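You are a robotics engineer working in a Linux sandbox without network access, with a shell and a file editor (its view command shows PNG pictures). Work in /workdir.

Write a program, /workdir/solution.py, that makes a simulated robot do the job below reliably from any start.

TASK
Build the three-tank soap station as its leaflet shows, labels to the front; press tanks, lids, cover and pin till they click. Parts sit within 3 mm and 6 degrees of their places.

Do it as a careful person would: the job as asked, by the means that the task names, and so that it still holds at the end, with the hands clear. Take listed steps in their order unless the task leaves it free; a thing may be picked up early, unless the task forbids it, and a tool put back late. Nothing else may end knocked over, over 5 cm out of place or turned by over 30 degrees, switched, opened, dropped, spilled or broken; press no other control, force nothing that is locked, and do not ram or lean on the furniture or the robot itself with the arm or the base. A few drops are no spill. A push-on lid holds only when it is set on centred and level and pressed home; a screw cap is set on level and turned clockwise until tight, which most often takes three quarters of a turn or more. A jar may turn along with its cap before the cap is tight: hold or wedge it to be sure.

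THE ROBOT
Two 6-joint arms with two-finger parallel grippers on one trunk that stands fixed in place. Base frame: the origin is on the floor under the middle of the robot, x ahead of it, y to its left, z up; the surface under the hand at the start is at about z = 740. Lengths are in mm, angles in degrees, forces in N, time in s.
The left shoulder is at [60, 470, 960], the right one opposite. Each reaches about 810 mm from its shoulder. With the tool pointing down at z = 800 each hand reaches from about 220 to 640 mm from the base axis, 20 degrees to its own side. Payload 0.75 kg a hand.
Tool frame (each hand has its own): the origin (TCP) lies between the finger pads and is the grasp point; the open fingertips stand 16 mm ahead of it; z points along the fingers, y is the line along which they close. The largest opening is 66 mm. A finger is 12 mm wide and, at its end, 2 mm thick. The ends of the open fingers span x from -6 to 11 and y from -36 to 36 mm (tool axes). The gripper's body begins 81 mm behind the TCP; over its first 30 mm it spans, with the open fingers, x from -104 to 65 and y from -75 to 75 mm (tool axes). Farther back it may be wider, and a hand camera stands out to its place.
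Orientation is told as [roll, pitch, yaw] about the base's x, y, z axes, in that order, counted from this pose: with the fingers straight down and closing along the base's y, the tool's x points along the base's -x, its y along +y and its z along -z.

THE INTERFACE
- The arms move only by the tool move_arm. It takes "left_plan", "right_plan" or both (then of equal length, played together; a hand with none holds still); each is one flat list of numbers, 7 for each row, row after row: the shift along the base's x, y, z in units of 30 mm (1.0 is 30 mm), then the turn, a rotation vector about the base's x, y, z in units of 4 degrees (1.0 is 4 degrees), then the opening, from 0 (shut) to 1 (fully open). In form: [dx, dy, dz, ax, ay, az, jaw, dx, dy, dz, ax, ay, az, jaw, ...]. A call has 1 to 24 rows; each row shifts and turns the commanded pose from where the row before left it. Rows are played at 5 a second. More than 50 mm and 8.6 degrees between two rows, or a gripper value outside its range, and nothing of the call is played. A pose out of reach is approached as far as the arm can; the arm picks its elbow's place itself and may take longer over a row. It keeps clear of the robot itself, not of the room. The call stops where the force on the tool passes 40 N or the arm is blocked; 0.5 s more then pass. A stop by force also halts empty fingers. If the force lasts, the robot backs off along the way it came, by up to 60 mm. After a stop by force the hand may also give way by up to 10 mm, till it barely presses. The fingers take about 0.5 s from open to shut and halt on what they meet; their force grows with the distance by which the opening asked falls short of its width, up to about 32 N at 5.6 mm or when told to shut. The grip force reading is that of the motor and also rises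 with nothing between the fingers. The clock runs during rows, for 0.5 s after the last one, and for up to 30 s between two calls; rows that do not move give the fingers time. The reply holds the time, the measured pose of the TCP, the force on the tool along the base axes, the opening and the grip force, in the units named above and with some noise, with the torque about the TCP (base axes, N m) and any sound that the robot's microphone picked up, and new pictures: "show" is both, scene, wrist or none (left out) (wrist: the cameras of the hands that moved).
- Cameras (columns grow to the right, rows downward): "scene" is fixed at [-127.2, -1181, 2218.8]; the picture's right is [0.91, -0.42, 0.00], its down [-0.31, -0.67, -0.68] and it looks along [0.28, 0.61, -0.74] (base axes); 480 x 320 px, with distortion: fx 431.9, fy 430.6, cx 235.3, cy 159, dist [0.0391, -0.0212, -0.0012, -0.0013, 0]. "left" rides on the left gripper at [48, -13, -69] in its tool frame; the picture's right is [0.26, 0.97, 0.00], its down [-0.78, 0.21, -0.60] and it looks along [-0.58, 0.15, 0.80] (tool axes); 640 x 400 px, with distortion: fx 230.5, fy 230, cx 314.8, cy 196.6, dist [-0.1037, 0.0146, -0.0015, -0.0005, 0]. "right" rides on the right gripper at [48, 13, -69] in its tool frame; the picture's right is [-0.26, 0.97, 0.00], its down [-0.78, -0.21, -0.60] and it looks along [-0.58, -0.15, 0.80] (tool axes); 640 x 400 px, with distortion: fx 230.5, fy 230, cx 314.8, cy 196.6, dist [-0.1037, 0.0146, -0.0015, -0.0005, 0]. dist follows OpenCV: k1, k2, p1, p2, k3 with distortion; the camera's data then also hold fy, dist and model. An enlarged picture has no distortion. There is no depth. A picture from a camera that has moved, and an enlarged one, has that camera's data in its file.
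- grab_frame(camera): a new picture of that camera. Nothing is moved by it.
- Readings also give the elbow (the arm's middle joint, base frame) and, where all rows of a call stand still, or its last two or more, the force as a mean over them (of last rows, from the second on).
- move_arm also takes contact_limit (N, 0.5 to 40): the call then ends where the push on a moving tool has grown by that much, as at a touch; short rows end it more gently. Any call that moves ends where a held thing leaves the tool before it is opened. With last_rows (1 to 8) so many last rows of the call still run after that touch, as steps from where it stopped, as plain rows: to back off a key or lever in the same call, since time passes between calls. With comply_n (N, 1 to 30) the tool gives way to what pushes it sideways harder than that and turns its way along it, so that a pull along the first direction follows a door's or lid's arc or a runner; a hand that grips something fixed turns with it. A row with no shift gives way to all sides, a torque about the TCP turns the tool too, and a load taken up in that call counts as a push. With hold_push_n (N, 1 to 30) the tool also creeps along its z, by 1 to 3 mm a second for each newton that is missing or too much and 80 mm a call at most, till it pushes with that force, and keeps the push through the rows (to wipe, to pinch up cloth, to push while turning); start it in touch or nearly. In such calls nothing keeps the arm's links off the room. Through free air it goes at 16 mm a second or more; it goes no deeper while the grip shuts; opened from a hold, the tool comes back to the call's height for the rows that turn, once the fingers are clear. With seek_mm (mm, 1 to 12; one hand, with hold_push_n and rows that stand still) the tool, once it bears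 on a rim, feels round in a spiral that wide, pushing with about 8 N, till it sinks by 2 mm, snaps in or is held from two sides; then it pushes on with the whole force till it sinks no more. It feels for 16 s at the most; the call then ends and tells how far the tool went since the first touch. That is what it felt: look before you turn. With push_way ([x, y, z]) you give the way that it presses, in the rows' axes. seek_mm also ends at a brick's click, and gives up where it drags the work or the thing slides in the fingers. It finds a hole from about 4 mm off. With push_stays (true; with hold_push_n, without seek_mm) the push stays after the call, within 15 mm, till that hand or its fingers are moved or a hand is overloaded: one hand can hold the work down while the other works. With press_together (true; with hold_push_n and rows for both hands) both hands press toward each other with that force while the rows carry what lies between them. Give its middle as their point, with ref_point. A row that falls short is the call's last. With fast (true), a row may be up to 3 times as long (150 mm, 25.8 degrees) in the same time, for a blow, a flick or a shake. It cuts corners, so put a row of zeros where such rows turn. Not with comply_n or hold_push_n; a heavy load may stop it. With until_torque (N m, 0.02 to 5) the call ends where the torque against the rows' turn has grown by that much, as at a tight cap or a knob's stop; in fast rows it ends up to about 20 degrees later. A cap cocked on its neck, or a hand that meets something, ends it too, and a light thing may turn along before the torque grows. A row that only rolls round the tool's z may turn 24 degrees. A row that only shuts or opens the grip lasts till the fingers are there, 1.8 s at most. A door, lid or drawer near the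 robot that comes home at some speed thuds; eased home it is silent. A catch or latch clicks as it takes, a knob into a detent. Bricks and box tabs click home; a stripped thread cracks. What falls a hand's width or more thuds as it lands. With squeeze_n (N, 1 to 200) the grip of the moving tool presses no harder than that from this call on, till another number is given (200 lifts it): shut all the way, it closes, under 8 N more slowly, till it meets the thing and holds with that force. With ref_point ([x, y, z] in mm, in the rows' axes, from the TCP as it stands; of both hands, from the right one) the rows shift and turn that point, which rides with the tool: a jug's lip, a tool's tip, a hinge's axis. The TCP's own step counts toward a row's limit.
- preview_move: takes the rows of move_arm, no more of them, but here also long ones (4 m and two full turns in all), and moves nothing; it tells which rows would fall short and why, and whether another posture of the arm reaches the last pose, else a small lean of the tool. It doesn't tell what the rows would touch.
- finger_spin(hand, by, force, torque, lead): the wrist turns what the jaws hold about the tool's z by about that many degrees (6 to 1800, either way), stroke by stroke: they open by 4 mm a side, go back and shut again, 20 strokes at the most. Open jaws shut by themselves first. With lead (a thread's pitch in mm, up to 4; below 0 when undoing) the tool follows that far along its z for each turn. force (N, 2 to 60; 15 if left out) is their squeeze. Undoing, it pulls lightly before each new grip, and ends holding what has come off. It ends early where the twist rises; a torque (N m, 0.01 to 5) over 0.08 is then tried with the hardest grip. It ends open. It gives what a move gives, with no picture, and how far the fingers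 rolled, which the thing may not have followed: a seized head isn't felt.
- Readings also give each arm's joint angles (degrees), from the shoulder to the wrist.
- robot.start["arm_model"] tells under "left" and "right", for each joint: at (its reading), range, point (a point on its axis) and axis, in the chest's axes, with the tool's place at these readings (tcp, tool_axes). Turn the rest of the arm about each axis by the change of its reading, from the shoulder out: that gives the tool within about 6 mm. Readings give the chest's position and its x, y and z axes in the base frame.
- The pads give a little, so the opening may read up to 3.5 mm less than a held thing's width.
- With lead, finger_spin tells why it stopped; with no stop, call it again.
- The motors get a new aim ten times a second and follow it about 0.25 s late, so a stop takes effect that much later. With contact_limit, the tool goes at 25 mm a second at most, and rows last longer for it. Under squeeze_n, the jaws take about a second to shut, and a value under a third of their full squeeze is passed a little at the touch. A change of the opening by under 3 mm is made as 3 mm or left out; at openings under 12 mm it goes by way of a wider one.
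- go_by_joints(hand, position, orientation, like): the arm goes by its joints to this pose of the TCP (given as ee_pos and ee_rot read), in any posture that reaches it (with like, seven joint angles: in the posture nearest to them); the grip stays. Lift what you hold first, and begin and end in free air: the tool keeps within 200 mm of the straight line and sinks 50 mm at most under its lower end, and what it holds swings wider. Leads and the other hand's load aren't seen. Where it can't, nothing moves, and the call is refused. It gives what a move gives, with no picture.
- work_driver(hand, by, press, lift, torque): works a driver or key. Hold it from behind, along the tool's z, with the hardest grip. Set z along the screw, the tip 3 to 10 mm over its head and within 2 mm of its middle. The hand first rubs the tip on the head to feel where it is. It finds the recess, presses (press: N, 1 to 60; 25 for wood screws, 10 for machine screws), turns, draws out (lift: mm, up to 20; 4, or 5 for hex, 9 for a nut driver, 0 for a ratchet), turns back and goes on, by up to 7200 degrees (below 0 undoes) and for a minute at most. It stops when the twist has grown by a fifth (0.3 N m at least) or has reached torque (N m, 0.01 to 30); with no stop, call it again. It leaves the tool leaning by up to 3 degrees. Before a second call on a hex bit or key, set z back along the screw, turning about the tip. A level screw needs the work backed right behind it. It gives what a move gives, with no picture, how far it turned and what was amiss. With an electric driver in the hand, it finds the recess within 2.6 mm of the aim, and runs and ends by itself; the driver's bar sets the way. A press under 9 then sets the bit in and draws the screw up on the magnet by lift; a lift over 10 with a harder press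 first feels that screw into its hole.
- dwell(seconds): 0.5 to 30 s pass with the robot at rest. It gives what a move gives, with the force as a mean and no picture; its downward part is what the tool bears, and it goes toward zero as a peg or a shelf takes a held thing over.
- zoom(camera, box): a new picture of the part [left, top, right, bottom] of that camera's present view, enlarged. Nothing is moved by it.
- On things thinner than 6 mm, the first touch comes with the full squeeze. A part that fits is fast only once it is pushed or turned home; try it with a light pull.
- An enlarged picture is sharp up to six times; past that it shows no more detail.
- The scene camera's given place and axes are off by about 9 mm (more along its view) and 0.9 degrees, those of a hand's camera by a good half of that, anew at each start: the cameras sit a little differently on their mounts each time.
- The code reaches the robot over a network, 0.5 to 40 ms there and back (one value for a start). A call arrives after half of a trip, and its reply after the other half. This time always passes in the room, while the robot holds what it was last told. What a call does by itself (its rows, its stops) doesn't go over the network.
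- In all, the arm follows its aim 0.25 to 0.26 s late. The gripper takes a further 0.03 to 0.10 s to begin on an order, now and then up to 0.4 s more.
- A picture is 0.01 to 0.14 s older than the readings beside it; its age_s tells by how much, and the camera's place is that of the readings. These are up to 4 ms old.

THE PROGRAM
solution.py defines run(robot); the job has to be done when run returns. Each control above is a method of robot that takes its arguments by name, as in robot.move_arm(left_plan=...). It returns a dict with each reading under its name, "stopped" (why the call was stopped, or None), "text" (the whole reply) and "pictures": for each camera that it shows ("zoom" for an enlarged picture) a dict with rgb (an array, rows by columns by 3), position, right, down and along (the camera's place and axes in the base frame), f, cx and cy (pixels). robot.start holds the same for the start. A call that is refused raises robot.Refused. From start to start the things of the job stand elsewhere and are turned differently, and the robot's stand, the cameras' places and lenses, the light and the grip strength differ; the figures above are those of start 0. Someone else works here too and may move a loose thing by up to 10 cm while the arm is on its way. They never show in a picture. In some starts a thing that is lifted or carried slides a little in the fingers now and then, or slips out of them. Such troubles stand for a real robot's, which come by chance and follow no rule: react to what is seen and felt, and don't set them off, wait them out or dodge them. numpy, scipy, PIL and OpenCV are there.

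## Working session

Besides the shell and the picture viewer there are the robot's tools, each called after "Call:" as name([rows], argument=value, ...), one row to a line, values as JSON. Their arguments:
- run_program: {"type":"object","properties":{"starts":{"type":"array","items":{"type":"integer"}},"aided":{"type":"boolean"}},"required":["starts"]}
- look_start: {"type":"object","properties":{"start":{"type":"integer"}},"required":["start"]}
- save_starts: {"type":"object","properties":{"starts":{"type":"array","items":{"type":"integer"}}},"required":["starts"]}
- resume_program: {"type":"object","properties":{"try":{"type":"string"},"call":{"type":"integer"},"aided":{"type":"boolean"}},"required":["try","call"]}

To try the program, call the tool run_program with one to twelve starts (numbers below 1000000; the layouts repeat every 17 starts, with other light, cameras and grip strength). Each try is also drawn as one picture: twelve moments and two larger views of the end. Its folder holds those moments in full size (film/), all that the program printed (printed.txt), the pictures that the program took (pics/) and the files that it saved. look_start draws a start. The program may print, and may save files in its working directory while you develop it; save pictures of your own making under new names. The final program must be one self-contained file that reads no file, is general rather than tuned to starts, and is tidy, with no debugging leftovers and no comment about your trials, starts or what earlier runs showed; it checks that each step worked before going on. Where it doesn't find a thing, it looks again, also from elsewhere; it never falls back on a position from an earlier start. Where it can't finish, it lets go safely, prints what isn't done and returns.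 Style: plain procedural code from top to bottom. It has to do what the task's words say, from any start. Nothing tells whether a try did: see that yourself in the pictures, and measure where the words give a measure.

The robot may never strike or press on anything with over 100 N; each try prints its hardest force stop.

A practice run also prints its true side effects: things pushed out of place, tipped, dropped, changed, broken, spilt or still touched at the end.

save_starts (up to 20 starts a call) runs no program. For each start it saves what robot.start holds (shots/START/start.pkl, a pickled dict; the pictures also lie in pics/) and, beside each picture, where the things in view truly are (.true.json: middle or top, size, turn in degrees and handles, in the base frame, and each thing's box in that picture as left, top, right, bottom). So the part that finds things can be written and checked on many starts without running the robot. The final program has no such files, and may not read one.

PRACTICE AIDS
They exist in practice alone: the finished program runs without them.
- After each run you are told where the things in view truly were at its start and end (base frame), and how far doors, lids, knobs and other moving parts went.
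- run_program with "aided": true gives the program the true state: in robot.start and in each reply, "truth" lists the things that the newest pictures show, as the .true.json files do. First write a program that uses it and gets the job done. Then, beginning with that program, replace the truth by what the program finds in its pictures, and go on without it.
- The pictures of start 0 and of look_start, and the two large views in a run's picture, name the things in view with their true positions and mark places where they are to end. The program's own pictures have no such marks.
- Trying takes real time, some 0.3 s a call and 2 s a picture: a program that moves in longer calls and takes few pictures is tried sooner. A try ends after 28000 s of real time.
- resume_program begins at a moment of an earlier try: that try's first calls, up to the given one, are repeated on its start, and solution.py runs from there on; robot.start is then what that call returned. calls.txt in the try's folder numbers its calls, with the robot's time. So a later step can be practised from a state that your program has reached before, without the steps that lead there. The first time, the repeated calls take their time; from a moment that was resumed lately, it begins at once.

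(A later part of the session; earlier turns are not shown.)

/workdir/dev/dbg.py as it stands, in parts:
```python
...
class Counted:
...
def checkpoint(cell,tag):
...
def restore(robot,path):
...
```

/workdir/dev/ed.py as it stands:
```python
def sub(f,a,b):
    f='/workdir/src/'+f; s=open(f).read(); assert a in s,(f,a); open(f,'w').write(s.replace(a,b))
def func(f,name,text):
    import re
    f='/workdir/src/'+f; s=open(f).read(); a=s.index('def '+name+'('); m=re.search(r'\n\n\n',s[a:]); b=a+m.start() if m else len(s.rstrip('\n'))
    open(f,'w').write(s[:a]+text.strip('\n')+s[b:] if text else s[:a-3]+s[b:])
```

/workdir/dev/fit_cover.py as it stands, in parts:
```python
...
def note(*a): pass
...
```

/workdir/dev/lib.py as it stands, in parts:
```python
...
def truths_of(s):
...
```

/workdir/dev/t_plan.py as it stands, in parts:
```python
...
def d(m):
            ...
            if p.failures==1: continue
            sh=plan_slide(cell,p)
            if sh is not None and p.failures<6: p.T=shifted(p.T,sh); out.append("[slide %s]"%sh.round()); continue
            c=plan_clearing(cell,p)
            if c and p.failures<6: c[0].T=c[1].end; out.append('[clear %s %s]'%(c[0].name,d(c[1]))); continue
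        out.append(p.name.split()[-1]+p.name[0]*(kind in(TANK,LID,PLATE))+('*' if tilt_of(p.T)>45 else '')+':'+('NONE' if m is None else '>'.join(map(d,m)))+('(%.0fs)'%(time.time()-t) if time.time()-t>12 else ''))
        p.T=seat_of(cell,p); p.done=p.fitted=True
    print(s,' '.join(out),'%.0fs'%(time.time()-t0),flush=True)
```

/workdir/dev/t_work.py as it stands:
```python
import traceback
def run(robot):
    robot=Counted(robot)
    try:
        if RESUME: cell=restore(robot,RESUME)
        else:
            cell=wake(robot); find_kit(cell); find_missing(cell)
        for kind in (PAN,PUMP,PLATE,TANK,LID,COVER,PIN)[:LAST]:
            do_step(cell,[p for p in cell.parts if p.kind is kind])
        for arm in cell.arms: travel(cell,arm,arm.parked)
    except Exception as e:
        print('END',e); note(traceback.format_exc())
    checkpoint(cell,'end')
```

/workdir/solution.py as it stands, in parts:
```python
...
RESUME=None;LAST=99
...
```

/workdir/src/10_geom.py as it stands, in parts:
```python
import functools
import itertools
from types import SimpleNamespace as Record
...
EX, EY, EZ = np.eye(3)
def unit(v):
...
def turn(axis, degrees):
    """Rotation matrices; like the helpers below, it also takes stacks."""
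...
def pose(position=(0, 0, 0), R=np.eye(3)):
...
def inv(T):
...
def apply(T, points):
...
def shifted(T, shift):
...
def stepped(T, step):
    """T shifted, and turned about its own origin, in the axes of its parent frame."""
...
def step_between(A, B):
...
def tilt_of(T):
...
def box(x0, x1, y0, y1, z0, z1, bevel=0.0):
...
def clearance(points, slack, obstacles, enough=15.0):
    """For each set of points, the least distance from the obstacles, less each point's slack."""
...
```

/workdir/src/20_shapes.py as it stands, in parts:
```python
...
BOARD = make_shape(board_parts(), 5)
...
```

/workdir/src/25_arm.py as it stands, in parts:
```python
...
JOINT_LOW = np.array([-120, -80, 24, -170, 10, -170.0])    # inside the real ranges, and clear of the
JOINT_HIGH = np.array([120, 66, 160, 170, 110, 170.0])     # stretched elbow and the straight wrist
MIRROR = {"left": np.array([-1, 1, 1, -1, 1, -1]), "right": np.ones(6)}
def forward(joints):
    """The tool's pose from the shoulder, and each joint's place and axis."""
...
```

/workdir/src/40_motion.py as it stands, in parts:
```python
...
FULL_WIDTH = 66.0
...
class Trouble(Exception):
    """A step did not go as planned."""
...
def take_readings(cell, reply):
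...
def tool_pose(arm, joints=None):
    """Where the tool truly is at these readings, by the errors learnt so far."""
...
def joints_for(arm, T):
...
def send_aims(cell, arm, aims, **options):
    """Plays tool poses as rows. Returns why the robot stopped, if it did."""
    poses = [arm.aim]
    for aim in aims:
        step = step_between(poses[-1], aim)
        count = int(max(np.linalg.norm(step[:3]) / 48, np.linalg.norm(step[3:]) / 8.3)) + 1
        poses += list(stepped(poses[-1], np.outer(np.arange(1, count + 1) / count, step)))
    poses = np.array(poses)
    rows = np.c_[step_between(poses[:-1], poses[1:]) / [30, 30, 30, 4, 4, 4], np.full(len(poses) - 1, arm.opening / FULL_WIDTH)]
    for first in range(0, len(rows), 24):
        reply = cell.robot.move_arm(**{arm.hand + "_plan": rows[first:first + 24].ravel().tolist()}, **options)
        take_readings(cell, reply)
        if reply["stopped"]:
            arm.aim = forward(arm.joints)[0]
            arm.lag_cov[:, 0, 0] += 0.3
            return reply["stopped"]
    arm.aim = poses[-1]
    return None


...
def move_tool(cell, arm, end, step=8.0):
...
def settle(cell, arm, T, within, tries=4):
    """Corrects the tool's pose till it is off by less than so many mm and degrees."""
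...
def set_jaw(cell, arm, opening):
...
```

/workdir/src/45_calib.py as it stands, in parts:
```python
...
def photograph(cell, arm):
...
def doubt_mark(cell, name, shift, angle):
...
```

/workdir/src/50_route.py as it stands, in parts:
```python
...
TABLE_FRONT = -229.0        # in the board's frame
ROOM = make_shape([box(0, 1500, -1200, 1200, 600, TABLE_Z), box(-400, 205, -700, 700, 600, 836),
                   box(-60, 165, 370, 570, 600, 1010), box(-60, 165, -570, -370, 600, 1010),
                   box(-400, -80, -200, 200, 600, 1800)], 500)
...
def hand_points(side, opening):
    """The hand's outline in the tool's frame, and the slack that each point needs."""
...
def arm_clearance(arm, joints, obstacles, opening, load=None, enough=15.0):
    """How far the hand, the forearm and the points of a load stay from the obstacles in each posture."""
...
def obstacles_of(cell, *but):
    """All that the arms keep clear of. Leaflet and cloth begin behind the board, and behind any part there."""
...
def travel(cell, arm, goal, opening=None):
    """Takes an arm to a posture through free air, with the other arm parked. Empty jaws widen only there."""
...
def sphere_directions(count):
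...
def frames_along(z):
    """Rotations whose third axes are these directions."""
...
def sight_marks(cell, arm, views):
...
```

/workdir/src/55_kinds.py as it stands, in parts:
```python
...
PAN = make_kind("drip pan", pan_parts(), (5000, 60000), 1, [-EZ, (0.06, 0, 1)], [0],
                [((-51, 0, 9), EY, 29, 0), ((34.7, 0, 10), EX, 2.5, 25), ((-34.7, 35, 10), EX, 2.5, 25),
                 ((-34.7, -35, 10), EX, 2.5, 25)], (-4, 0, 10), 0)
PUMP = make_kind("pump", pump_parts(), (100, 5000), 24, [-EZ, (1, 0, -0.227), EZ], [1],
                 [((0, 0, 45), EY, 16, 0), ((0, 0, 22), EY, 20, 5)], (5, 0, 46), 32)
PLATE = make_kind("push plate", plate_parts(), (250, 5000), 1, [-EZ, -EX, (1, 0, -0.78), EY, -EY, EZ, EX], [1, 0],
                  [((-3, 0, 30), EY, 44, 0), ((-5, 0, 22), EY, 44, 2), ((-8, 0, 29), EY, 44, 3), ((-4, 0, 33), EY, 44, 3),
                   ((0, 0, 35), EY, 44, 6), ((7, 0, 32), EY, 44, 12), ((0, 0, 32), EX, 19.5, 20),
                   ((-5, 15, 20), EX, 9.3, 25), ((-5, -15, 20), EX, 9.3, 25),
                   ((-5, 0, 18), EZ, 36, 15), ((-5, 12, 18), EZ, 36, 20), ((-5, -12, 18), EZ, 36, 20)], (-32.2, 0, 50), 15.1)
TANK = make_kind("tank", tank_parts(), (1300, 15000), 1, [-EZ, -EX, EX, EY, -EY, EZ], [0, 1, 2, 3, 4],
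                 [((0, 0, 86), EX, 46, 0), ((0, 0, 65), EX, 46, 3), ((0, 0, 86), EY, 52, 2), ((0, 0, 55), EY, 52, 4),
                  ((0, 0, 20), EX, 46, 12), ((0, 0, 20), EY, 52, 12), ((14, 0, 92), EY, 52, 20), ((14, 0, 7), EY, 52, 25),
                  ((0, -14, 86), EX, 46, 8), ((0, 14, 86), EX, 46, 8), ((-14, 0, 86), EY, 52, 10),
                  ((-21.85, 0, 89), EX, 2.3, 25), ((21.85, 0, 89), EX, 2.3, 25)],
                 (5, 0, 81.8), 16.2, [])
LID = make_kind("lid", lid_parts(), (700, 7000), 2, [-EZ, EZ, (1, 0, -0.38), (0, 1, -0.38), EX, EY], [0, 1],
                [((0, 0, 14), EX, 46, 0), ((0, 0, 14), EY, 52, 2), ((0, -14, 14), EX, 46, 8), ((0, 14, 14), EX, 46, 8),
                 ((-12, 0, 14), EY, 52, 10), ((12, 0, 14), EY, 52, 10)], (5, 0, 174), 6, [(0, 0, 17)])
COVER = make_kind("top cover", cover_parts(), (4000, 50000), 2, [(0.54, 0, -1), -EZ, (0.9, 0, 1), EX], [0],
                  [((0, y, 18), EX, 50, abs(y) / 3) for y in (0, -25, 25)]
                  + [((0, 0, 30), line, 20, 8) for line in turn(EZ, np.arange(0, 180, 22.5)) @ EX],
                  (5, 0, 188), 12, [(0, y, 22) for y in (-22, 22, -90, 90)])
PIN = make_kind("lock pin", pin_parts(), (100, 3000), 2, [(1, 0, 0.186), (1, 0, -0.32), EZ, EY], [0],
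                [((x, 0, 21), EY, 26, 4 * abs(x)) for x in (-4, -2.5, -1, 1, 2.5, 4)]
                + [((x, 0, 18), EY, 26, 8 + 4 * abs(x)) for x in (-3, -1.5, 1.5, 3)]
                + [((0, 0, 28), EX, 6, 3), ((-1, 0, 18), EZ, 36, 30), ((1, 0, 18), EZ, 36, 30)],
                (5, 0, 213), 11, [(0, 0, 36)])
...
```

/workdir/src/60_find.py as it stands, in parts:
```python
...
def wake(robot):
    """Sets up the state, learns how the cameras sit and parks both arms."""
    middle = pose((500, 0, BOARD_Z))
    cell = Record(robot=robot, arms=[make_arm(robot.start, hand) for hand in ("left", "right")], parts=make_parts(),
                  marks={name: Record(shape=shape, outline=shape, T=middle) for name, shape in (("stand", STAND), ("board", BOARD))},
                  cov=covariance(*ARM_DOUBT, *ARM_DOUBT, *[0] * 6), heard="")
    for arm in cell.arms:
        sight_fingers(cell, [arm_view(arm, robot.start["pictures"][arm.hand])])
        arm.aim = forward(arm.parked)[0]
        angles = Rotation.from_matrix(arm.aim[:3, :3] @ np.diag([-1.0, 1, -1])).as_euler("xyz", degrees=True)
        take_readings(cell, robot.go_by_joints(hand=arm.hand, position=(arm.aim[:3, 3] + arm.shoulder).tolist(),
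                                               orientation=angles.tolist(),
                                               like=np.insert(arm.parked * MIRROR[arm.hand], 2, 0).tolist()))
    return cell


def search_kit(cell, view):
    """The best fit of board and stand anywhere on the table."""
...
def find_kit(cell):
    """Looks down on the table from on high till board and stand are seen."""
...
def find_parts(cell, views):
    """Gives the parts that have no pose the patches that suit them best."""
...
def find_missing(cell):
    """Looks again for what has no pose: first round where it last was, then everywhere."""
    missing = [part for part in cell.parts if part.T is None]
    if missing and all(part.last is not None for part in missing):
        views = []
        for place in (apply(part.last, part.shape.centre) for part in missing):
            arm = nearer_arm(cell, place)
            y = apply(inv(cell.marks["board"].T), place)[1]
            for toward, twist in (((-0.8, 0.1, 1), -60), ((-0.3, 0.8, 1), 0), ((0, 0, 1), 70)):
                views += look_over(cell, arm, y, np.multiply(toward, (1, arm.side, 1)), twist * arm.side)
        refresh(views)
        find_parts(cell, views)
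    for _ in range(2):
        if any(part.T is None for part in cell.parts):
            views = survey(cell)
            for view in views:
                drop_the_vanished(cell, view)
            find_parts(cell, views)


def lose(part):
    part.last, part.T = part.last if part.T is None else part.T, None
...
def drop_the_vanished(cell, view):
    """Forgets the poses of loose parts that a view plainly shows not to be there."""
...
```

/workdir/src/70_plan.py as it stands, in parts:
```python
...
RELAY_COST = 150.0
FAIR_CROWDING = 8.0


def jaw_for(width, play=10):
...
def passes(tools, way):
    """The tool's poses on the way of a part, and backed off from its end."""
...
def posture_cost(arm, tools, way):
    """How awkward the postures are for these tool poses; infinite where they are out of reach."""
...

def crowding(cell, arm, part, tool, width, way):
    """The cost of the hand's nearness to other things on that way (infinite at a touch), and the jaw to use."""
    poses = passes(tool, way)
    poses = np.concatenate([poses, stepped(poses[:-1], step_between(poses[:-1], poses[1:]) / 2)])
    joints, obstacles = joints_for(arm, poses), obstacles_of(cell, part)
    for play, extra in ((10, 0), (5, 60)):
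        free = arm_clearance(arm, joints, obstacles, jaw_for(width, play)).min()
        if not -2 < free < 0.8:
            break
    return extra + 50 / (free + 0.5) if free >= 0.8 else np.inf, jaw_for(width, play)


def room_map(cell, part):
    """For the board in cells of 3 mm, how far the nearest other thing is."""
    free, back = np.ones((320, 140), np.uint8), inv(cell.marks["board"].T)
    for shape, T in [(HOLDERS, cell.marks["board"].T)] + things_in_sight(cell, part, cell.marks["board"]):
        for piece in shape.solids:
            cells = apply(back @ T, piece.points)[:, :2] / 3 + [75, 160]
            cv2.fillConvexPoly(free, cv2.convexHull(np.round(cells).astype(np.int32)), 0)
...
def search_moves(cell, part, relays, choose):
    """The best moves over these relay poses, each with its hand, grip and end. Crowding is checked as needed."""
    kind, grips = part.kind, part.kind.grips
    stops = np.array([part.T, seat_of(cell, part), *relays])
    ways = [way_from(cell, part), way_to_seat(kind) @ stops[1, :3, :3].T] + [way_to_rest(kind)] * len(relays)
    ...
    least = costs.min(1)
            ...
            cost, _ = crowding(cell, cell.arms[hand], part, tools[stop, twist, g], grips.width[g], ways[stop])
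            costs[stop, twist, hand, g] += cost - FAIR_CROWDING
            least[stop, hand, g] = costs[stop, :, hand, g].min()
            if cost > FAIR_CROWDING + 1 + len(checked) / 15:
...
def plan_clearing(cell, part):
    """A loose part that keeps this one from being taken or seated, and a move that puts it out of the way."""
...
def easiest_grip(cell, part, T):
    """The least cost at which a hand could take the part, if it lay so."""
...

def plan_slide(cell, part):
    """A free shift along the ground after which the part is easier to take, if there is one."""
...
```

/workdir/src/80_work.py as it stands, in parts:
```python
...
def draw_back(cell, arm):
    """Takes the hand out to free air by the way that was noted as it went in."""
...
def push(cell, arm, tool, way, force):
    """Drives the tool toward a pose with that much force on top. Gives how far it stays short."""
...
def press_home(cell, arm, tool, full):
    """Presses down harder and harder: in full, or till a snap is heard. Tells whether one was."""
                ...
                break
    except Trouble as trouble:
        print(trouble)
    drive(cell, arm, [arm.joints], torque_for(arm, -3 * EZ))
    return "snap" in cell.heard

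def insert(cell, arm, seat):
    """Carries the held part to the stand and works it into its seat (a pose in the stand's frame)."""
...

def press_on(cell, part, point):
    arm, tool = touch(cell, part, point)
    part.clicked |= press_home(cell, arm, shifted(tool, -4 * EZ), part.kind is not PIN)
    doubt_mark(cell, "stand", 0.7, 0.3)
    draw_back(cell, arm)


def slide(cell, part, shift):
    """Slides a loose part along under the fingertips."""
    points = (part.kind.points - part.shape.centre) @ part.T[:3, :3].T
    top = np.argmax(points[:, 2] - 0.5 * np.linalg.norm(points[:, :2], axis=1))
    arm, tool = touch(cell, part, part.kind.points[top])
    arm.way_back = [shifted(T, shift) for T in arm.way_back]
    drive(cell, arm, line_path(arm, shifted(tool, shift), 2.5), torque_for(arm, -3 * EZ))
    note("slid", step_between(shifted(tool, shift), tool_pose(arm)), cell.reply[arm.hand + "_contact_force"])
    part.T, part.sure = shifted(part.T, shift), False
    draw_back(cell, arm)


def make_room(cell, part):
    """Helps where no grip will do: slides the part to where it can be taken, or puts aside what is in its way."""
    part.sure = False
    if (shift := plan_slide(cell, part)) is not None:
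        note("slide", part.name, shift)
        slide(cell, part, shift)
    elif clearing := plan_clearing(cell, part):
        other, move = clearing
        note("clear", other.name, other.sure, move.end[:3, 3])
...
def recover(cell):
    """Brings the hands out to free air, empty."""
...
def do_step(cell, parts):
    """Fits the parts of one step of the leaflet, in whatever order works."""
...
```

```bash
cd /workdir && export OMP_NUM_THREADS=1 OPENBLAS_NUM_THREADS=1; python3 dev/t_why.py 3,7 3,7,8,9,10,11,12 1,14 2,14 12,14 16,14 4,5; python3 - <<'E'
exec(open('/workdir/dev/lib.py').read())
for s in (1,2,12,16):
    print([t for t in truths_of(s) if t['name']=='lock pin'])
print([t for t in truths_of(3) if t['name']=='lotion tank'])
E
```

```text
3 lotion tank [  35.46 -156.15   23.  ] [ 0.97 -0.24  0.  ]
  left 0 
  right 54 -9.2 stand w52 tilt50 seat140 at[14.  0.  7.] | -9.7 stand w52 tilt40 seat130 at[14.  0. 92.] | -9.9 stand w52 tilt59 seat150 at[14.  0.  7.] | -10.0 stand w52 tilt60 seat150 at[14.  0.  7.] | -10.1 stand w52 tilt30 seat120 at[ 0.  0. 55.] | -10.1 stand w52 tilt30 seat120 at[14.  0.  7.] | -10.1 stand w52 tilt9 seat99 at[14.  0.  7.]
3 lotion tank [  35.46 -156.15   23.  ] [ 0.97 -0.24  0.  ]
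  left 0 
  right 54 -9.2 stand w52 tilt50 seat140 at[14.  0.  7.] | -9.7 stand w52 tilt40 seat130 at[14.  0. 92.] | -9.9 stand w52 tilt59 seat150 at[14.  0.  7.] | -10.0 stand w52 tilt60 seat150 at[14.  0.  7.] | -10.1 stand w52 tilt30 seat120 at[ 0.  0. 55.] | -10.1 stand w52 tilt30 seat120 at[14.  0.  7.] | -10.1 stand w52 tilt9 seat99 at[14.  0.  7.]
1 lock pin [-190.59 -330.56   -6.71] [-0.48  0.82  0.3 ]
  left 0 
  right 686 -1.4 board w26 tilt2 seat69 at[-4.  0. 21.] | -1.4 board w26 tilt2 seat69 at[ 4.  0. 21.] | -1.4 board w26 tilt2 seat70 at[-4.  0. 21.] | -1.4 board w26 tilt2 seat70 at[ 4.  0. 21.] | -2.1 board w26 tilt7 seat79 at[-4.  0. 21.] | -2.1 board w26 tilt7 seat79 at[ 4.  0. 21.] | -2.1 board w26 tilt7 seat80 at[ 4.  0. 21.]
2 lock pin [-190.84 -266.1    -6.71] [-0.52  0.8   0.3 ]
  left 0 
  right 730 -1.3 board w26 tilt2 seat69 at[-4.  0. 21.] | -1.3 board w26 tilt2 seat69 at[ 4.  0. 21.] | -1.3 board w26 tilt2 seat70 at[-4.  0. 21.] | -1.3 board w26 tilt2 seat70 at[ 4.  0. 21.] | -1.3 board w26 tilt37 seat109 at[-4.  0. 21.] | -1.3 board w26 tilt37 seat109 at[ 4.  0. 21.] | -1.3 board w26 tilt37 seat109 at[-4.  0. 21.]
12 lock pin [-181.41 -108.7    -6.71] [-0.88 -0.36  0.3 ]
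  left 0 
  right 464 2.5 board w26 tilt7 seat79 at[-4.  0. 21.] | 2.5 board w26 tilt7 seat79 at[ 4.  0. 21.] | 2.3 board w26 tilt2 seat70 at[-2.  0. 21.] | 2.3 board w26 tilt2 seat70 at[ 2.  0. 21.] | 2.2 board w26 tilt7 seat80 at[-4.  0. 21.] | 2.2 board w26 tilt7 seat80 at[ 4.  0. 21.] | 2.1 board w26 tilt2 seat69 at[-2.  0. 21.]
16 lock pin [-202.39 -173.66   -0.6 ] [-0.03 -0.98 -0.18]
  left 0 
  right 562 -1.5 board w26 tilt0 seat99 at[-4.  0. 21.] | -1.5 board w26 tilt0 seat99 at[ 4.  0. 21.] | -1.5 board w26 tilt0 seat99 at[ 4.  0. 21.] | -1.5 board w26 tilt0 seat99 at[-4.  0. 21.] | -1.6 board w26 tilt9 seat109 at[-4.  0. 21.] | -1.6 board w26 tilt9 seat109 at[ 4.  0. 21.] | -1.7 board w26 tilt10 seat90 at[-4.  0. 21.]
4 green push plate [-37.56 174.42   9.8 ] [0.81 0.59 0.  ]
  left 25 -2.0 board w36 tilt20 seat90 at[-5.  0. 18.] | -2.0 board w36 tilt30 seat90 at[-5. 12. 18.] | -2.1 board w36 tilt30 seat90 at[-5. 12. 18.] | -2.1 board w36 tilt20 seat90 at[ -5. -12.  18.] | -2.2 board w36 tilt30 seat90 at[ -5. -12.  18.] | -2.2 board w36 tilt30 seat90 at[-5.  0. 18.] | -2.3 board w36 tilt19 seat90 at[ -5. -12.  18.]
  right 72 -7.9 stand w44 tilt40 seat130 at[-3.  0. 30.] | -8.2 stand w44 tilt40 seat130 at[-8.  0. 29.] | -8.3 stand w44 tilt50 seat140 at[-8.  0. 29.] | -8.4 stand w44 tilt50 seat140 at[-4.  0. 33.] | -8.5 stand w44 tilt50 seat140 at[ 7.  0. 32.] | -8.6 stand w44 tilt30 seat120 at[-4.  0. 33.] | -8.7 stand w44 tilt59 seat150 at[ 0.  0. 35.]
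[{'name': 'lock pin', 'centre': [296.0, -366.0, 748.0], 'size': [26.0, 14.0, 36.0], 'yaw': 30.0, 'tilt': 81, 'foot_top_z': [734.0, 762.0], 'box': [137, 89, 158, 115]}]
[{'name': 'lock pin', 'centre': [295.0, -302.0, 748.0], 'size': [26.0, 14.0, 36.0], 'yaw': 33.0, 'tilt': 81, 'foot_top_z': [734.0, 762.0], 'box': [143, 73, 163, 101]}]
[{'name': 'lock pin', 'centre': [298.0, -265.0, 749.0], 'size': [26.0, 14.0, 36.0], 'yaw': 112.0, 'tilt': 72, 'foot_top_z': [735.0, 763.0], 'box': [266, 66, 286, 89]}]
[{'name': 'lock pin', 'centre': [292.0, -241.0, 746.0], 'size': [26.0, 14.0, 36.0], 'yaw': 178.0, 'tilt': 100, 'foot_top_z': [736.0, 756.0], 'box': [233, 110, 256, 128]}]
[{'name': 'lotion tank', 'centre': [628.0, -168.0, 773.0], 'size': [52.0, 46.0, 98.0], 'yaw': 76.0, 'tilt': 90, 'foot_top_z': [750.0, 796.0], 'box': [276, 216, 307, 270]}]
```

```bash
cd /workdir && cat > /tmp/e.py <<'E'
exec(open('/workdir/dev/ed.py').read())
sub('25_arm.py','np.array([120, 66, 160, 170, 110, 170.0])','np.array([120, 69, 160, 170, 110, 170.0])')
sub('55_kinds.py','((-5, 0, 22), EY, 44, 2), ((-8, 0, 29)','((-5, 0, 22), EY, 44, 2), ((-5, 0, 12), EY, 44, 15), ((-8, 0, 29)')
sub('70_plan.py','''FAIR_CROWDING = 8.0
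''','''GRAZE_COST = 200.0
FAIR_CROWDING = 8.0
''')
func('70_plan.py','crowding','''
def crowding(cell, arm, part, tool, width, way):
    """The cost of the hand's nearness to other things on that way, and the jaw to use.
    It is infinite at a touch, save that the fingers may graze table or board at a high cost."""
    poses = passes(tool, way)
    poses = np.concatenate([poses, stepped(poses[:-1], step_between(poses[:-1], poses[1:]) / 2)])
    joints, obstacles = joints_for(arm, poses), obstacles_of(cell, part)
    for play, extra in ((10, 0), (5, 60)):
        jaw = jaw_for(width, play)
        free = arm_clearance(arm, joints, obstacles, jaw).min()
        if free >= 0.8:
            return extra + 50 / (free + 0.5), jaw
        if free < -5:
            break
    loose = [thing for thing in obstacles if thing[0] is not ROOM and thing[0] is not BOARD]
    grazes = free > -2.3 and arm_clearance(arm, joints, loose, jaw).min() > 0.8
    return GRAZE_COST + 100 * (0.8 - free) if grazes else np.inf, jaw
''')
sub('70_plan.py','''            costs[stop, twist, hand, g] += cost - FAIR_CROWDING
''','''            allowed = cost < GRAZE_COST or (stop == 0 and len(relays) > 0)
            costs[stop, twist, hand, g] += cost - FAIR_CROWDING if allowed else np.inf
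''')
func('70_plan.py','plan_slide','''
def fingertip_poses(point):
    """Tool poses from all round that have the lower corner of the shut fingertips at a point."""
    ways = sphere_directions(160)
    R = (frames_along(-ways[ways[:, 2] > 0.55])[:, None] @ turn(EZ, np.arange(0, 360, 30))).reshape(-1, 3, 3)
    tips = np.array([(-2, 0, 16), (8.1, 0, 16)]) @ R.transpose(0, 2, 1)
    lower = 0.5 + np.clip((tips[:, 0, 2] - tips[:, 1, 2]) / 3, -0.5, 0.5)[:, None]
    return pose(point - (1 - lower) * tips[:, 0] - lower * tips[:, 1], R)


def best_hand(cell, part, tools, way):
    """The arm and the one of these tool poses that go the way most easily with shut fingers, if any does."""
    best, choice = np.inf, None
    for arm in cell.arms:
        swing = np.abs(joints_for(arm, tools) - arm.joints).sum(1)
        costs = posture_cost(arm, tools, way) + 60 * (1 + tools[:, 2, 2]) + 0.05 * swing
        for i in np.argsort(costs)[:90]:
            if costs[i] < best:
                extra = crowding(cell, arm, part, tools[i], 0, way)[0]
                if extra < GRAZE_COST and costs[i] + extra < best:
                    best, choice = costs[i] + extra, (arm, tools[i])
    return choice


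def pushing_poses(part, way):
    """Tool poses that have the shut fingers just short of a part, low down and in line with its middle."""
    middle, foot = apply(part.T, part.shape.centre), apply(part.T, part.shape.corners)[:, 2].min()
    steps, tools = np.outer(np.arange(part.shape.radius + 36, 0, -1.5), -way), []
    for tool in fingertip_poses(np.r_[middle[:2], 0.7 * foot + 0.3 * middle[2] + 2]):
        free = clearance(apply(tool, hand_points(0, 0)[0][::2]) + steps[:, None], 0.0, [(part.shape, part.T)], 5.0)
        if free[0] > 3 > free.min():
            tools.append(shifted(tool, steps[np.argmax(free < 3) - 1]))
    return np.array(tools).reshape(-1, 4, 4)


def plan_nudge(cell, part):
    """A free shift along the ground after which the part is easier to take, with a hand to push it so."""
    now, offers = easiest_grip(cell, part, part.T), []
    points, obstacles = apply(shifted(part.T, 2 * EZ), part.kind.points), obstacles_of(cell, part)
    for length, angle in itertools.product((12, 24, 45), range(0, 360, 30)):
        shift = turn(EZ, angle) @ EX * length
        free = clearance(points + np.linspace(0 * shift, shift, 6)[:, None], 0.0, obstacles)
        x, y, _ = apply(inv(cell.marks["board"].T) @ shifted(part.T, shift), part.shape.centre)
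        if x > TABLE_FRONT + 20 and abs(y) < 540 and free.min() > min(free[0], 1) - 0.5:
            offers.append((easiest_grip(cell, part, shifted(part.T, shift)) + 0.3 * length, shift))
    for cost, shift in sorted(offers, key=lambda offer: offer[0]):
        stroke = shift + 4 * unit(shift)
        way = np.array([40 * EZ, 0 * EZ, stroke])
        if cost < 0.7 * now and (choice := best_hand(cell, part, pushing_poses(part, unit(shift)), way)):
            return *choice, stroke
    return None
''')
func('80_work.py','touch','''
def bring_fingertips(cell, arm, tool, height):
    """Takes the shut fingers to that height over a tool pose, and learns there how the arm errs."""
    travel(cell, arm, joints_for(arm, shifted(tool, height * EZ)), jaw_for(20))
    sight_marks(cell, arm, [photograph(cell, arm)])
    set_jaw(cell, arm, 0.0)
''')
func('80_work.py','press_on','''
def press_on(cell, part, point):
    """Presses a point of a fitted part home with the tips of the shut fingers."""
    choice = best_hand(cell, None, fingertip_poses(apply(part.T, point) + 7 * EZ), np.array([23 * EZ, 0 * EZ]))
    if choice is None:
        raise Trouble(f"no hand can press on the {part.name}")
    arm, on_part = choice[0], inv(part.T) @ choice[1]
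    bring_fingertips(cell, arm, choice[1], 21)
    above = part.T @ on_part
    arm.way_back = [shifted(above, 5 * EZ), shifted(above, 23 * EZ)]
    move_tool(cell, arm, above)
    settle(cell, arm, above, 1.2)
    push(cell, arm, shifted(above, -7 * EZ), -EZ, 1.0)
    part.clicked |= press_home(cell, arm, shifted(above, -11 * EZ), part.kind is not PIN)
    doubt_mark(cell, "stand", 0.7, 0.3)
    draw_back(cell, arm)
''')
func('80_work.py','slide','''
def nudge(cell, part, arm, tool, stroke):
    """Pushes a loose part along with the shut fingers. It has to be looked for afterwards."""
    on_part = inv(part.T) @ tool
    bring_fingertips(cell, arm, tool, 40)
    tool = part.T @ on_part
    arm.way_back = [shifted(tool, 40 * EZ)]
    move_tool(cell, arm, shifted(tool, 12 * EZ))
    settle(cell, arm, shifted(tool, 12 * EZ), 1.5)
    move_tool(cell, arm, tool, 5.0)
    settle(cell, arm, tool, 1.5, 2)
    part.T = shifted(part.T, stroke)
    lose(part)
    arm.way_back = [shifted(tool, stroke - 6 * unit(stroke) + rise * EZ) for rise in (2, 45)]
    move_tool(cell, arm, shifted(tool, stroke), 3.0)
    note("nudged", step_between(shifted(tool, stroke), tool_pose(arm)), cell.reply[arm.hand + "_contact_force"])
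    draw_back(cell, arm)
''')
sub('80_work.py','''    """Helps where no grip will do: slides the part to where it can be taken, or puts aside what is in its way."""
    part.sure = False
    if (shift := plan_slide(cell, part)) is not None:
        note("slide", part.name, shift)
        slide(cell, part, shift)
    elif clearing := plan_clearing(cell, part):
''','''    """Helps where no grip will do: puts aside what is in the way, or pushes the part to where it can be taken."""
    part.sure = False
    if clearing := plan_clearing(cell, part):
''')
sub('80_work.py','''            make_room(cell, part)
    else:
''','''            make_room(cell, part)
    elif nudging := plan_nudge(cell, part):
        note("nudge", part.name, nudging[0].hand, nudging[2], 180 - tilt_of(nudging[1]))
        nudge(cell, part, *nudging)
    else:
''')
E
python3 /tmp/e.py; python3 - <<'E'
s=open('/workdir/dev/t_plan.py').read()
a=s.index('            sh=plan_slide'); b=s.index('            c=plan_clearing')
s=s[:a]+s[b:]
s=s.replace("d(c[1]))); continue\n","d(c[1]))); continue\n            n=plan_nudge(cell,p)\n            if n and p.failures<6: p.T=shifted(p.T,n[2]-4*unit(n[2])); out.append('[nudge %s %s tilt %d %.0fs]'%(n[0].hand,n[2].round(),180-tilt_of(n[1]),time.time()-t)); continue\n")
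open('/workdir/dev/t_plan.py','w').write(s)
E
export OMP_NUM_THREADS=1 OPENBLAS_NUM_THREADS=1; (timeout 560 python3 dev/t_plan.py 3 1 6 11 > /tmp/p1.txt 2>&1 &) ; timeout 560 python3 dev/t_plan.py 16 4 12 15 > /tmp/p2.txt 2>&1; cat /tmp/p1.txt /tmp/p2.txt
```

```text
3 pan:L29/30 pump:L16/60 pump:L16/60 pump*:L20/13>R16/70 plateo:L44/50 plateg:L44/60 plateb:L44/20>R44/50 tanks:R52/20>L46/40 tankg:R46/40 [nudge right [ 42. -25.   0.] tilt 36 32s] tankl*:R52/50>L52/70>L46/40 lidl:R52/60 lids:R46/20>L46/40 lidg:R52/30>R46/40 cover:R20/50 pin*:L26/90 58s
1 pan:L29/0>R29/20 pump:L16/60 pump:L16/60 pump:R16/30 plateo:L44/60 plateg:R44/30 plateb:L44/10>R44/60 tankl:R46/30 tanks:R46/40 tankg:R46/30 lidl:R46/40 lids:R46/40 lidg:R46/50 cover:R50/40 pin*:R26/110 18s
16 pan:L29/30 pump:L16/60 pump:L16/50 pump:L16/27>R16/80 plateo:L44/50 plateg:L19/10>R44/60 plateb*:L44/50>R44/60 tankl:R46/30 tanks:R46/40 tankg:R46/30 lidl:R46/40 lids:R46/40 lidg:R46/50 cover:R50/40 pin*:R26/100 22s
4 pan:L29/30>R29/20 pump:R16/50 pump:R16/30 pump:R16/30 plateo:L44/10>R44/10 plateb*:L44/0>L44/40>R44/60 [nudge left [ 0. 28.  0.] tilt 23 18s] plateg*:L44/0>L44/40>R44/60 tankl*:R52/40>R46/30 tanks:R46/30 tankg:R46/30 lidl:R46/20 lids:R46/40 lidg:R52/0>R46/30 cover:R50/40 pin*:R26/100 37s
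12 [clear green push plate R44/0] pan:L29/20>L29/20>R29/10 pump:R16/50 pump:R16/40 pump:R16/30 plateo:L44/10>R44/0 plateg:R44/20 plateb*:L44/60>R44/60 tankl:R46/30 tanks*:R52/60>R46/30 tankg:R46/30 lidl:R46/40 lids:R46/40 lidg:R46/20 cover:R50/40 pin*:R26/70 15s
15 [clear green push plate R44/40] pan:L29/10>R29/20 pump*:L16/15>R16/50 pump:R16/60 pump:R16/30 plateo:L44/10>R44/10 plateg:R44/20 plateb:L44/20>R44/20 tankl:R46/30 tanks:R2/40 tankg:R46/30 lidl:R52/30 lids:R46/40 lidg:R46/20 cover:R50/40 pin*:R26/90 16s
```

```bash
cd /workdir && cat /tmp/p1.txt | tail -2; cat > /tmp/e.py <<'E'
exec(open('/workdir/dev/ed.py').read())
sub('40_motion.py','''            return reply["stopped"]
    arm.aim = poses[-1]
''','''            return reply["stopped"]
        arm.aim = poses[min(first + 24, len(rows))]
''')
sub('60_find.py','''        arm.aim = forward(arm.parked)[0]
        angles = Rotation.from_matrix(arm.aim[:3, :3] @ np.diag([-1.0, 1, -1])).as_euler("xyz", degrees=True)
        take_readings(cell, robot.go_by_joints(hand=arm.hand, position=(arm.aim[:3, 3] + arm.shoulder).tolist(),
                                               orientation=angles.tolist(),
                                               like=np.insert(arm.parked * MIRROR[arm.hand], 2, 0).tolist()))
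    return cell
''','''        aim = forward(arm.parked)[0]
        angles = Rotation.from_matrix(aim[:3, :3] @ np.diag([-1.0, 1, -1])).as_euler("xyz", degrees=True)
        with contextlib.suppress(robot.Refused):
            take_readings(cell, robot.go_by_joints(hand=arm.hand, position=(aim[:3, 3] + arm.shoulder).tolist(),
                                                   orientation=angles.tolist(),
                                                   like=np.insert(arm.parked * MIRROR[arm.hand], 2, 0).tolist()))
            arm.aim = aim
    return cell
''')
sub('10_geom.py','import functools\n','import contextlib\nimport functools\n')
sub('60_find.py','''                drop_the_vanished(cell, view)
            find_parts(cell, views)
''','''                drop_the_vanished(cell, view)
            find_parts(cell, views)
    for part in cell.parts:
        part.last = None
''')
sub('80_work.py','''        except Trouble as trouble:
            print(trouble)
            note("TROUBLE", trouble)
''','''        except (Trouble, cell.robot.Refused) as trouble:
            print(trouble)
            note("TROUBLE", trouble)
''')
open('/workdir/src/90_main.py','w').write('''

def check_loose_fits(cell):
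    """Looks once more at the parts that only lie or hang in the stand, and fits again what has shifted."""
    for part in cell.parts:
        if part.kind in (PAN, PLATE):
            part.done = False
            do_step(cell, [part])


def leave(cell):
    """Puts down whatever is held and parks both arms."""
    for _ in range(4):
        try:
            recover(cell)
            for arm in cell.arms:
                travel(cell, arm, arm.parked, FULL_WIDTH)
            return
        except (Trouble, cell.robot.Refused) as trouble:
            print(trouble)


def run(robot):
    cell = wake(robot)
    try:
        find_kit(cell)
        find_missing(cell)
        for kind in (PAN, PUMP, PLATE, TANK, LID, COVER, PIN):
            do_step(cell, [part for part in cell.parts if part.kind is kind])
        check_loose_fits(cell)
    except (Trouble, robot.Refused) as trouble:
        print(trouble)
    leave(cell)
    left_over = [part.name for part in cell.parts if not part.done]
    print("Not fitted: " + ", ".join(left_over) if left_over else "The soap station is built.")
''')
open('/workdir/dev/t_work.py','w').write('''import traceback,time
_run,_wake=run,wake
def run(robot):
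    global wake,find_kit
    robot=Counted(robot); box=[]
    if RESUME:
        wake=lambda r:box.append(restore(r,RESUME)) or box[0]; find_kit=lambda cell:None
    else: wake=lambda r:box.append(_wake(r)) or box[0]
    try: _run(robot)
    except Exception as e:
        print('END',e); note(traceback.format_exc())
    checkpoint(box[0],'end'); print('calls',CALLS[0],'cpu',round(time.process_time()),'t',box[0].reply['time_s'])
''')
E
python3 /tmp/e.py; python3 dev/build.py dev/dbg.py dev/t_work.py
```

```text
6 [clear gel lid R46/0] pan:L2/0>R29/10 pump:L16/40 pump:R16/40 pump:R16/30 plateo:L44/10>R44/10 plateg:L44/30 plateb*:L44/60>R44/20 tankl:R46/30 tanks*:R52/90>R46/20 tankg:R46/30 lidl:R46/20 lids:R46/30 lidg:R46/10 cover:R50/40 pin*:R26/100 18s
11 [clear gel lid R46/10] pan:L2/0>R29/10 pump:L16/40 pump:R16/40 pump:R16/20 plateo:L44/10>R44/10 plateg:L19/20>R44/30 plateb*:L44/60>R44/20 tankl*:R52/0>R52/50>R46/20 tanks*:R52/80>R46/20 tankg:R46/30 lidl:R46/30 lids:R46/40 lidg:R46/10 cover:R50/40 pin*:R26/100 28s
2261 lines
```

Call:
run_program(starts=[1,3,4,16])

```text
start 1: the program ran to its end; ended at 501 s after 270 calls; force stops 0; side effects: none; picture: runs/021_start1/film.png
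truly, at the start (base frame, mm): drip pan middle [559.0, 240.0, 758.0], turned -90.0 degrees; pump unit middle [401.0, 326.0, 776.0], turned -14.0 degrees; green push plate middle [416.0, 68.0, 768.0], turned -16.0 degrees; pump unit middle [345.0, 230.0, 778.0], turned -90.0 degrees; orange push plate middle [469.0, 291.0, 768.0], turned 148.0 degrees; pump unit middle [380.0, 143.0, 776.0], turned 62.0 degrees; blue push plate middle [461.0, 203.0, 768.0], turned 77.0 degrees; soap tank middle [590.0, -420.0, 799.0], turned -90.0 degrees; soap lid middle [475.0, -330.0, 758.0], turned -90.0 degrees; lotion tank middle [590.0, -240.0, 799.0], turned -90.0 degrees; lotion lid middle [475.0, -420.0, 758.0], turned -90.0 degrees; gel tank middle [590.0, -330.0, 799.0], turned -90.0 degrees; gel lid middle [519.0, -224.0, 758.0], turned 39.0 degrees; top cover middle [365.0, -330.0, 772.0], turned -90.0 degrees; lock pin middle [296.0, -366.0, 748.0], turned 30.0 degrees; tank stand middle [495.0, -50.0, 850.0], turned -90.0 degrees
truly, at the end (base frame, mm): drip pan middle [557.0, 111.0, 758.0], turned 10.0 degrees; pump unit middle [401.0, 326.0, 776.0], turned -14.0 degrees; green push plate middle [416.0, 68.0, 768.0], turned -16.0 degrees; pump unit middle [345.0, 230.0, 778.0], turned -90.0 degrees; orange push plate middle [469.0, 291.0, 768.0], turned 148.0 degrees; pump unit middle [380.0, 143.0, 776.0], turned 62.0 degrees; blue push plate middle [461.0, 203.0, 768.0], turned 77.0 degrees; soap tank middle [590.0, -420.0, 799.0], turned -90.0 degrees; soap lid middle [475.0, -330.0, 758.0], turned -90.0 degrees; lotion tank middle [590.0, -240.0, 799.0], turned -90.0 degrees; lotion lid middle [475.0, -420.0, 758.0], turned -90.0 degrees; gel tank middle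 [590.0, -330.0, 799.0], turned -90.0 degrees; gel lid middle [519.0, -224.0, 758.0], turned 39.0 degrees; top cover middle [365.0, -330.0, 772.0], turned -90.0 degrees; lock pin middle [296.0, -366.0, 748.0], turned 30.0 degrees
the fingers missed the drip pan
the fingers missed the drip pan
the fingers missed the drip pan
the fingers missed the drip pan
the left hand has met something
the fingers missed the drip pan
the fingers missed the drip pan
the fingers missed the drip pan
the fingers missed the drip pan
the fingers missed the drip pan
the fingers missed the drip pan
the fingers missed the drip pan
the drip pan could not be fitted
Not fitted: drip pan, lotion pump, soap pump, gel pump, orange push plate, green push plate, blue push plate, lotion tank, soap tank, gel tank, lotion lid, soap lid, gel lid, top cover, lock pin
calls 270 cpu 69 t 501.1

start 3: the program ran to its end; ended at 934 s after 594 calls; force stops 0; side effects: dispenser board is still touched; disp plate is still touched; picture: runs/021_start3/film.png
truly, at the start (base frame, mm): drip pan middle [609.0, 290.0, 758.0], turned -90.0 degrees; pump unit middle [436.0, 357.0, 776.0], turned 126.0 degrees; green push plate middle [542.0, 159.0, 768.0], turned -79.0 degrees; pump unit middle [449.0, 295.0, 776.0], turned 178.0 degrees; orange push plate middle [483.0, 360.0, 772.0], turned -90.0 degrees; pump unit middle [457.0, 220.0, 763.0], turned -124.0 degrees; blue push plate middle [370.0, 403.0, 768.0], turned -148.0 degrees; soap tank middle [640.0, -370.0, 799.0], turned -90.0 degrees; soap lid middle [534.0, -271.0, 758.0], turned -40.0 degrees; lotion tank middle [628.0, -168.0, 773.0], turned 76.0 degrees; lotion lid middle [519.0, -386.0, 758.0], turned 151.0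 degrees; gel tank middle [640.0, -280.0, 799.0], turned -90.0 degrees; gel lid middle [490.0, -165.0, 758.0], turned 34.0 degrees; top cover middle [415.0, -280.0, 772.0], turned -90.0 degrees; lock pin middle [440.0, 115.0, 756.0], turned 52.0 degrees; tank stand middle [545.0, 0.0, 850.0], turned -90.0 degrees
truly, at the end (base frame, mm): drip pan middle [528.0, -1.0, 768.0], turned -91.0 degrees; pump unit middle [551.0, 60.0, 822.0], turned -133.0 degrees; green push plate middle [543.0, 158.0, 780.0], turned -81.0 degrees; pump unit middle [551.0, -61.0, 822.0], turned 61.0 degrees; orange push plate middle [514.0, -1.0, 818.0], turned -90.0 degrees; pump unit middle [551.0, 0.0, 822.0], turned -153.0 degrees; blue push plate middle [371.0, 402.0, 768.0], turned -148.0 degrees; soap tank middle [641.0, -370.0, 799.0], turned -90.0 degrees; soap lid middle [535.0, -271.0, 758.0], turned -41.0 degrees; lotion tank middle [629.0, -168.0, 773.0], turned 76.0 degrees; lotion lid middle [520.0, -386.0, 758.0], turned 151.0 degrees; gel tank middle [641.0, -280.0, 799.0], turned -90.0 degrees; gel lid middle [491.0, -165.0, 758.0], turned 34.0 degrees; top cover middle [416.0, -280.0, 772.0], turned -90.0 degrees; lock pin middle [452.0, 108.0, 756.0], turned 68.0 degrees; dispenser board middle [521.0, 0.0, 762.0], turned -90.0 degrees
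the stand is not seen where it was
the stand is not seen where it was
the green push plate does not find its hole
the green push plate does not find its hole
the left hand has met something
the left hand has met something
the left hand has met something
the left hand has met something
the left hand has met something
the left hand has met something
the left hand has met something
the left hand has met something
the left hand has met something
the left hand has met something
the left hand has met something
the left hand has met something
the left hand has met something
the left hand has met something
the left hand has met something
the left hand has met something
the left hand has met something
the left hand has met something
the left hand has met something
the left hand has met something
the left hand has met something
the left hand has met something
the left hand has met something
the green push plate could not be fitted
the left hand has met something
the left hand has met something
the left hand has met something
the left hand has met something
Not fitted: green push plate, blue push plate, lotion tank, soap tank, gel tank, lotion lid, soap lid, gel lid, top cover, lock pin
calls 594 cpu 114 t 934.0

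start 4: the program ran to its end; ended at 965 s after 503 calls; force stops 1, the hardest at 40 N; side effects: none; picture: runs/021_start4/film.png
truly, at the start (base frame, mm): drip pan middle [559.0, 140.0, 758.0], turned -90.0 degrees; pump unit middle [345.0, 205.0, 778.0], turned -90.0 degrees; green push plate middle [472.0, 35.0, 760.0], turned 126.0 degrees; pump unit middle [345.0, 130.0, 778.0], turned -90.0 degrees; orange push plate middle [474.0, 168.0, 768.0], turned 82.0 degrees; pump unit middle [407.0, 138.0, 776.0], turned -59.0 degrees; blue push plate middle [401.0, 289.0, 750.0], turned 75.0 degrees; soap tank middle [590.0, -520.0, 799.0], turned -90.0 degrees; soap lid middle [475.0, -430.0, 758.0], turned -90.0 degrees; lotion tank middle [575.0, -315.0, 773.0], turned -58.0 degrees; lotion lid middle [468.0, -500.0, 758.0], turned 12.0 degrees; gel tank middle [590.0, -430.0, 799.0], turned -90.0 degrees; gel lid middle [299.0, -148.0, 755.0], turned 100.0 degrees; top cover middle [370.0, -456.0, 772.0], turned -78.0 degrees; lock pin middle [375.0, -210.0, 756.0], turned 45.0 degrees; tank stand middle [495.0, -150.0, 850.0], turned -90.0 degrees
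truly, at the end (base frame, mm): drip pan middle [558.0, -169.0, 768.0], turned -134.0 degrees; pump unit middle [432.0, -54.0, 763.0], turned -100.0 degrees; green push plate middle [469.0, 38.0, 760.0], turned 123.0 degrees; pump unit middle [576.0, -186.0, 822.0], turned 169.0 degrees; orange push plate middle [499.0, 234.0, 760.0], turned 75.0 degrees; pump unit middle [534.0, -228.0, 822.0], turned 170.0 degrees; blue push plate middle [401.0, 289.0, 750.0], turned 75.0 degrees; soap tank middle [590.0, -521.0, 799.0], turned -90.0 degrees; soap lid middle [475.0, -432.0, 758.0], turned -90.0 degrees; lotion tank middle [574.0, -316.0, 773.0], turned -57.0 degrees; lotion lid middle [468.0, -502.0, 758.0], turned 13.0 degrees; gel tank middle [590.0, -431.0, 799.0], turned -90.0 degrees; gel lid middle [296.0, -150.0, 755.0], turned 95.0 degrees; top cover middle [370.0, -458.0, 772.0], turned -78.0 degrees; lock pin middle [373.0, -212.0, 756.0], turned 46.0 degrees; dispenser board middle [468.0, -152.0, 762.0], turned -90.0 degrees
something has been moved
the right hand has met something
the right arm stopped: stopped in row 3 (right hand): the force on the tool passed its limit at 40 N (the readings are from after the stop); the commanded pose is now the measured one
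the soap pump does not sit in its place
the soap pump is not where it seemed to be
the soap pump does not sit in its place
the soap pump is not where it seemed to be
the soap pump does not lie as it did
the soap pump is not where it seemed to be
the soap pump is not where it seemed to be
no free way for the right arm
no free way for the right arm
no free way for the right arm
no free way for the right arm
the soap pump could not be fitted
Not fitted: soap pump, orange push plate, green push plate, blue push plate, lotion tank, soap tank, gel tank, lotion lid, soap lid, gel lid, top cover, lock pin
calls 503 cpu 148 t 964.9

start 16: the program ran to its end; ended at 506 s after 267 calls; force stops 0; side effects: none; picture: runs/021_start16/film.png
truly, at the start (base frame, mm): drip pan middle [559.0, 240.0, 758.0], turned -90.0 degrees; pump unit middle [382.0, 295.0, 776.0], turned 163.0 degrees; green push plate middle [437.0, 108.0, 771.0], turned 89.0 degrees; pump unit middle [345.0, 230.0, 778.0], turned -90.0 degrees; orange push plate middle [433.0, 310.0, 772.0], turned -90.0 degrees; pump unit middle [382.0, 362.0, 776.0], turned 16.0 degrees; blue push plate middle [678.0, 178.0, 750.0], turned -80.0 degrees; soap tank middle [590.0, -420.0, 799.0], turned -90.0 degrees; soap lid middle [475.0, -330.0, 758.0], turned -90.0 degrees; lotion tank middle [590.0, -240.0, 799.0], turned -90.0 degrees; lotion lid middle [485.0, -425.0, 758.0], turned -70.0 degrees; gel tank middle [590.0, -330.0, 799.0], turned -90.0 degrees; gel lid middle [516.0, -232.0, 758.0], turned 8.0 degrees; top cover middle [365.0, -330.0, 772.0], turned -90.0 degrees; lock pin middle [292.0, -241.0, 746.0], turned 178.0 degrees; tank stand middle [495.0, -50.0, 850.0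], turned -90.0 degrees
truly, at the end (base frame, mm): drip pan middle [366.0, -15.0, 758.0], turned 91.0 degrees; pump unit middle [382.0, 295.0, 776.0], turned 163.0 degrees; green push plate middle [437.0, 108.0, 771.0], turned 88.0 degrees; pump unit middle [345.0, 230.0, 778.0], turned -90.0 degrees; orange push plate middle [433.0, 310.0, 772.0], turned -90.0 degrees; pump unit middle [382.0, 362.0, 776.0], turned 16.0 degrees; blue push plate middle [678.0, 178.0, 750.0], turned -80.0 degrees; soap tank middle [590.0, -420.0, 799.0], turned -90.0 degrees; soap lid middle [475.0, -330.0, 758.0], turned -90.0 degrees; lotion tank middle [590.0, -240.0, 799.0], turned -90.0 degrees; lotion lid middle [485.0, -425.0, 758.0], turned -70.0 degrees; gel tank middle [590.0, -330.0, 799.0], turned -90.0 degrees; gel lid middle [516.0, -232.0, 758.0], turned 8.0 degrees; top cover middle [365.0, -330.0, 772.0], turned -90.0 degrees; lock pin middle [292.0, -241.0, 746.0], turned 178.0 degrees
the fingers missed the drip pan
the fingers missed the drip pan
the fingers missed the drip pan
the fingers missed the drip pan
the fingers missed the drip pan
the fingers missed the drip pan
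the fingers missed the drip pan
the fingers missed the drip pan
the fingers missed the drip pan
the fingers missed the drip pan
the fingers missed the drip pan
the fingers missed the drip pan
the drip pan could not be fitted
Not fitted: drip pan, lotion pump, soap pump, gel pump, orange push plate, green push plate, blue push plate, lotion tank, soap tank, gel tank, lotion lid, soap lid, gel lid, top cover, lock pin
calls 267 cpu 79 t 505.5
```

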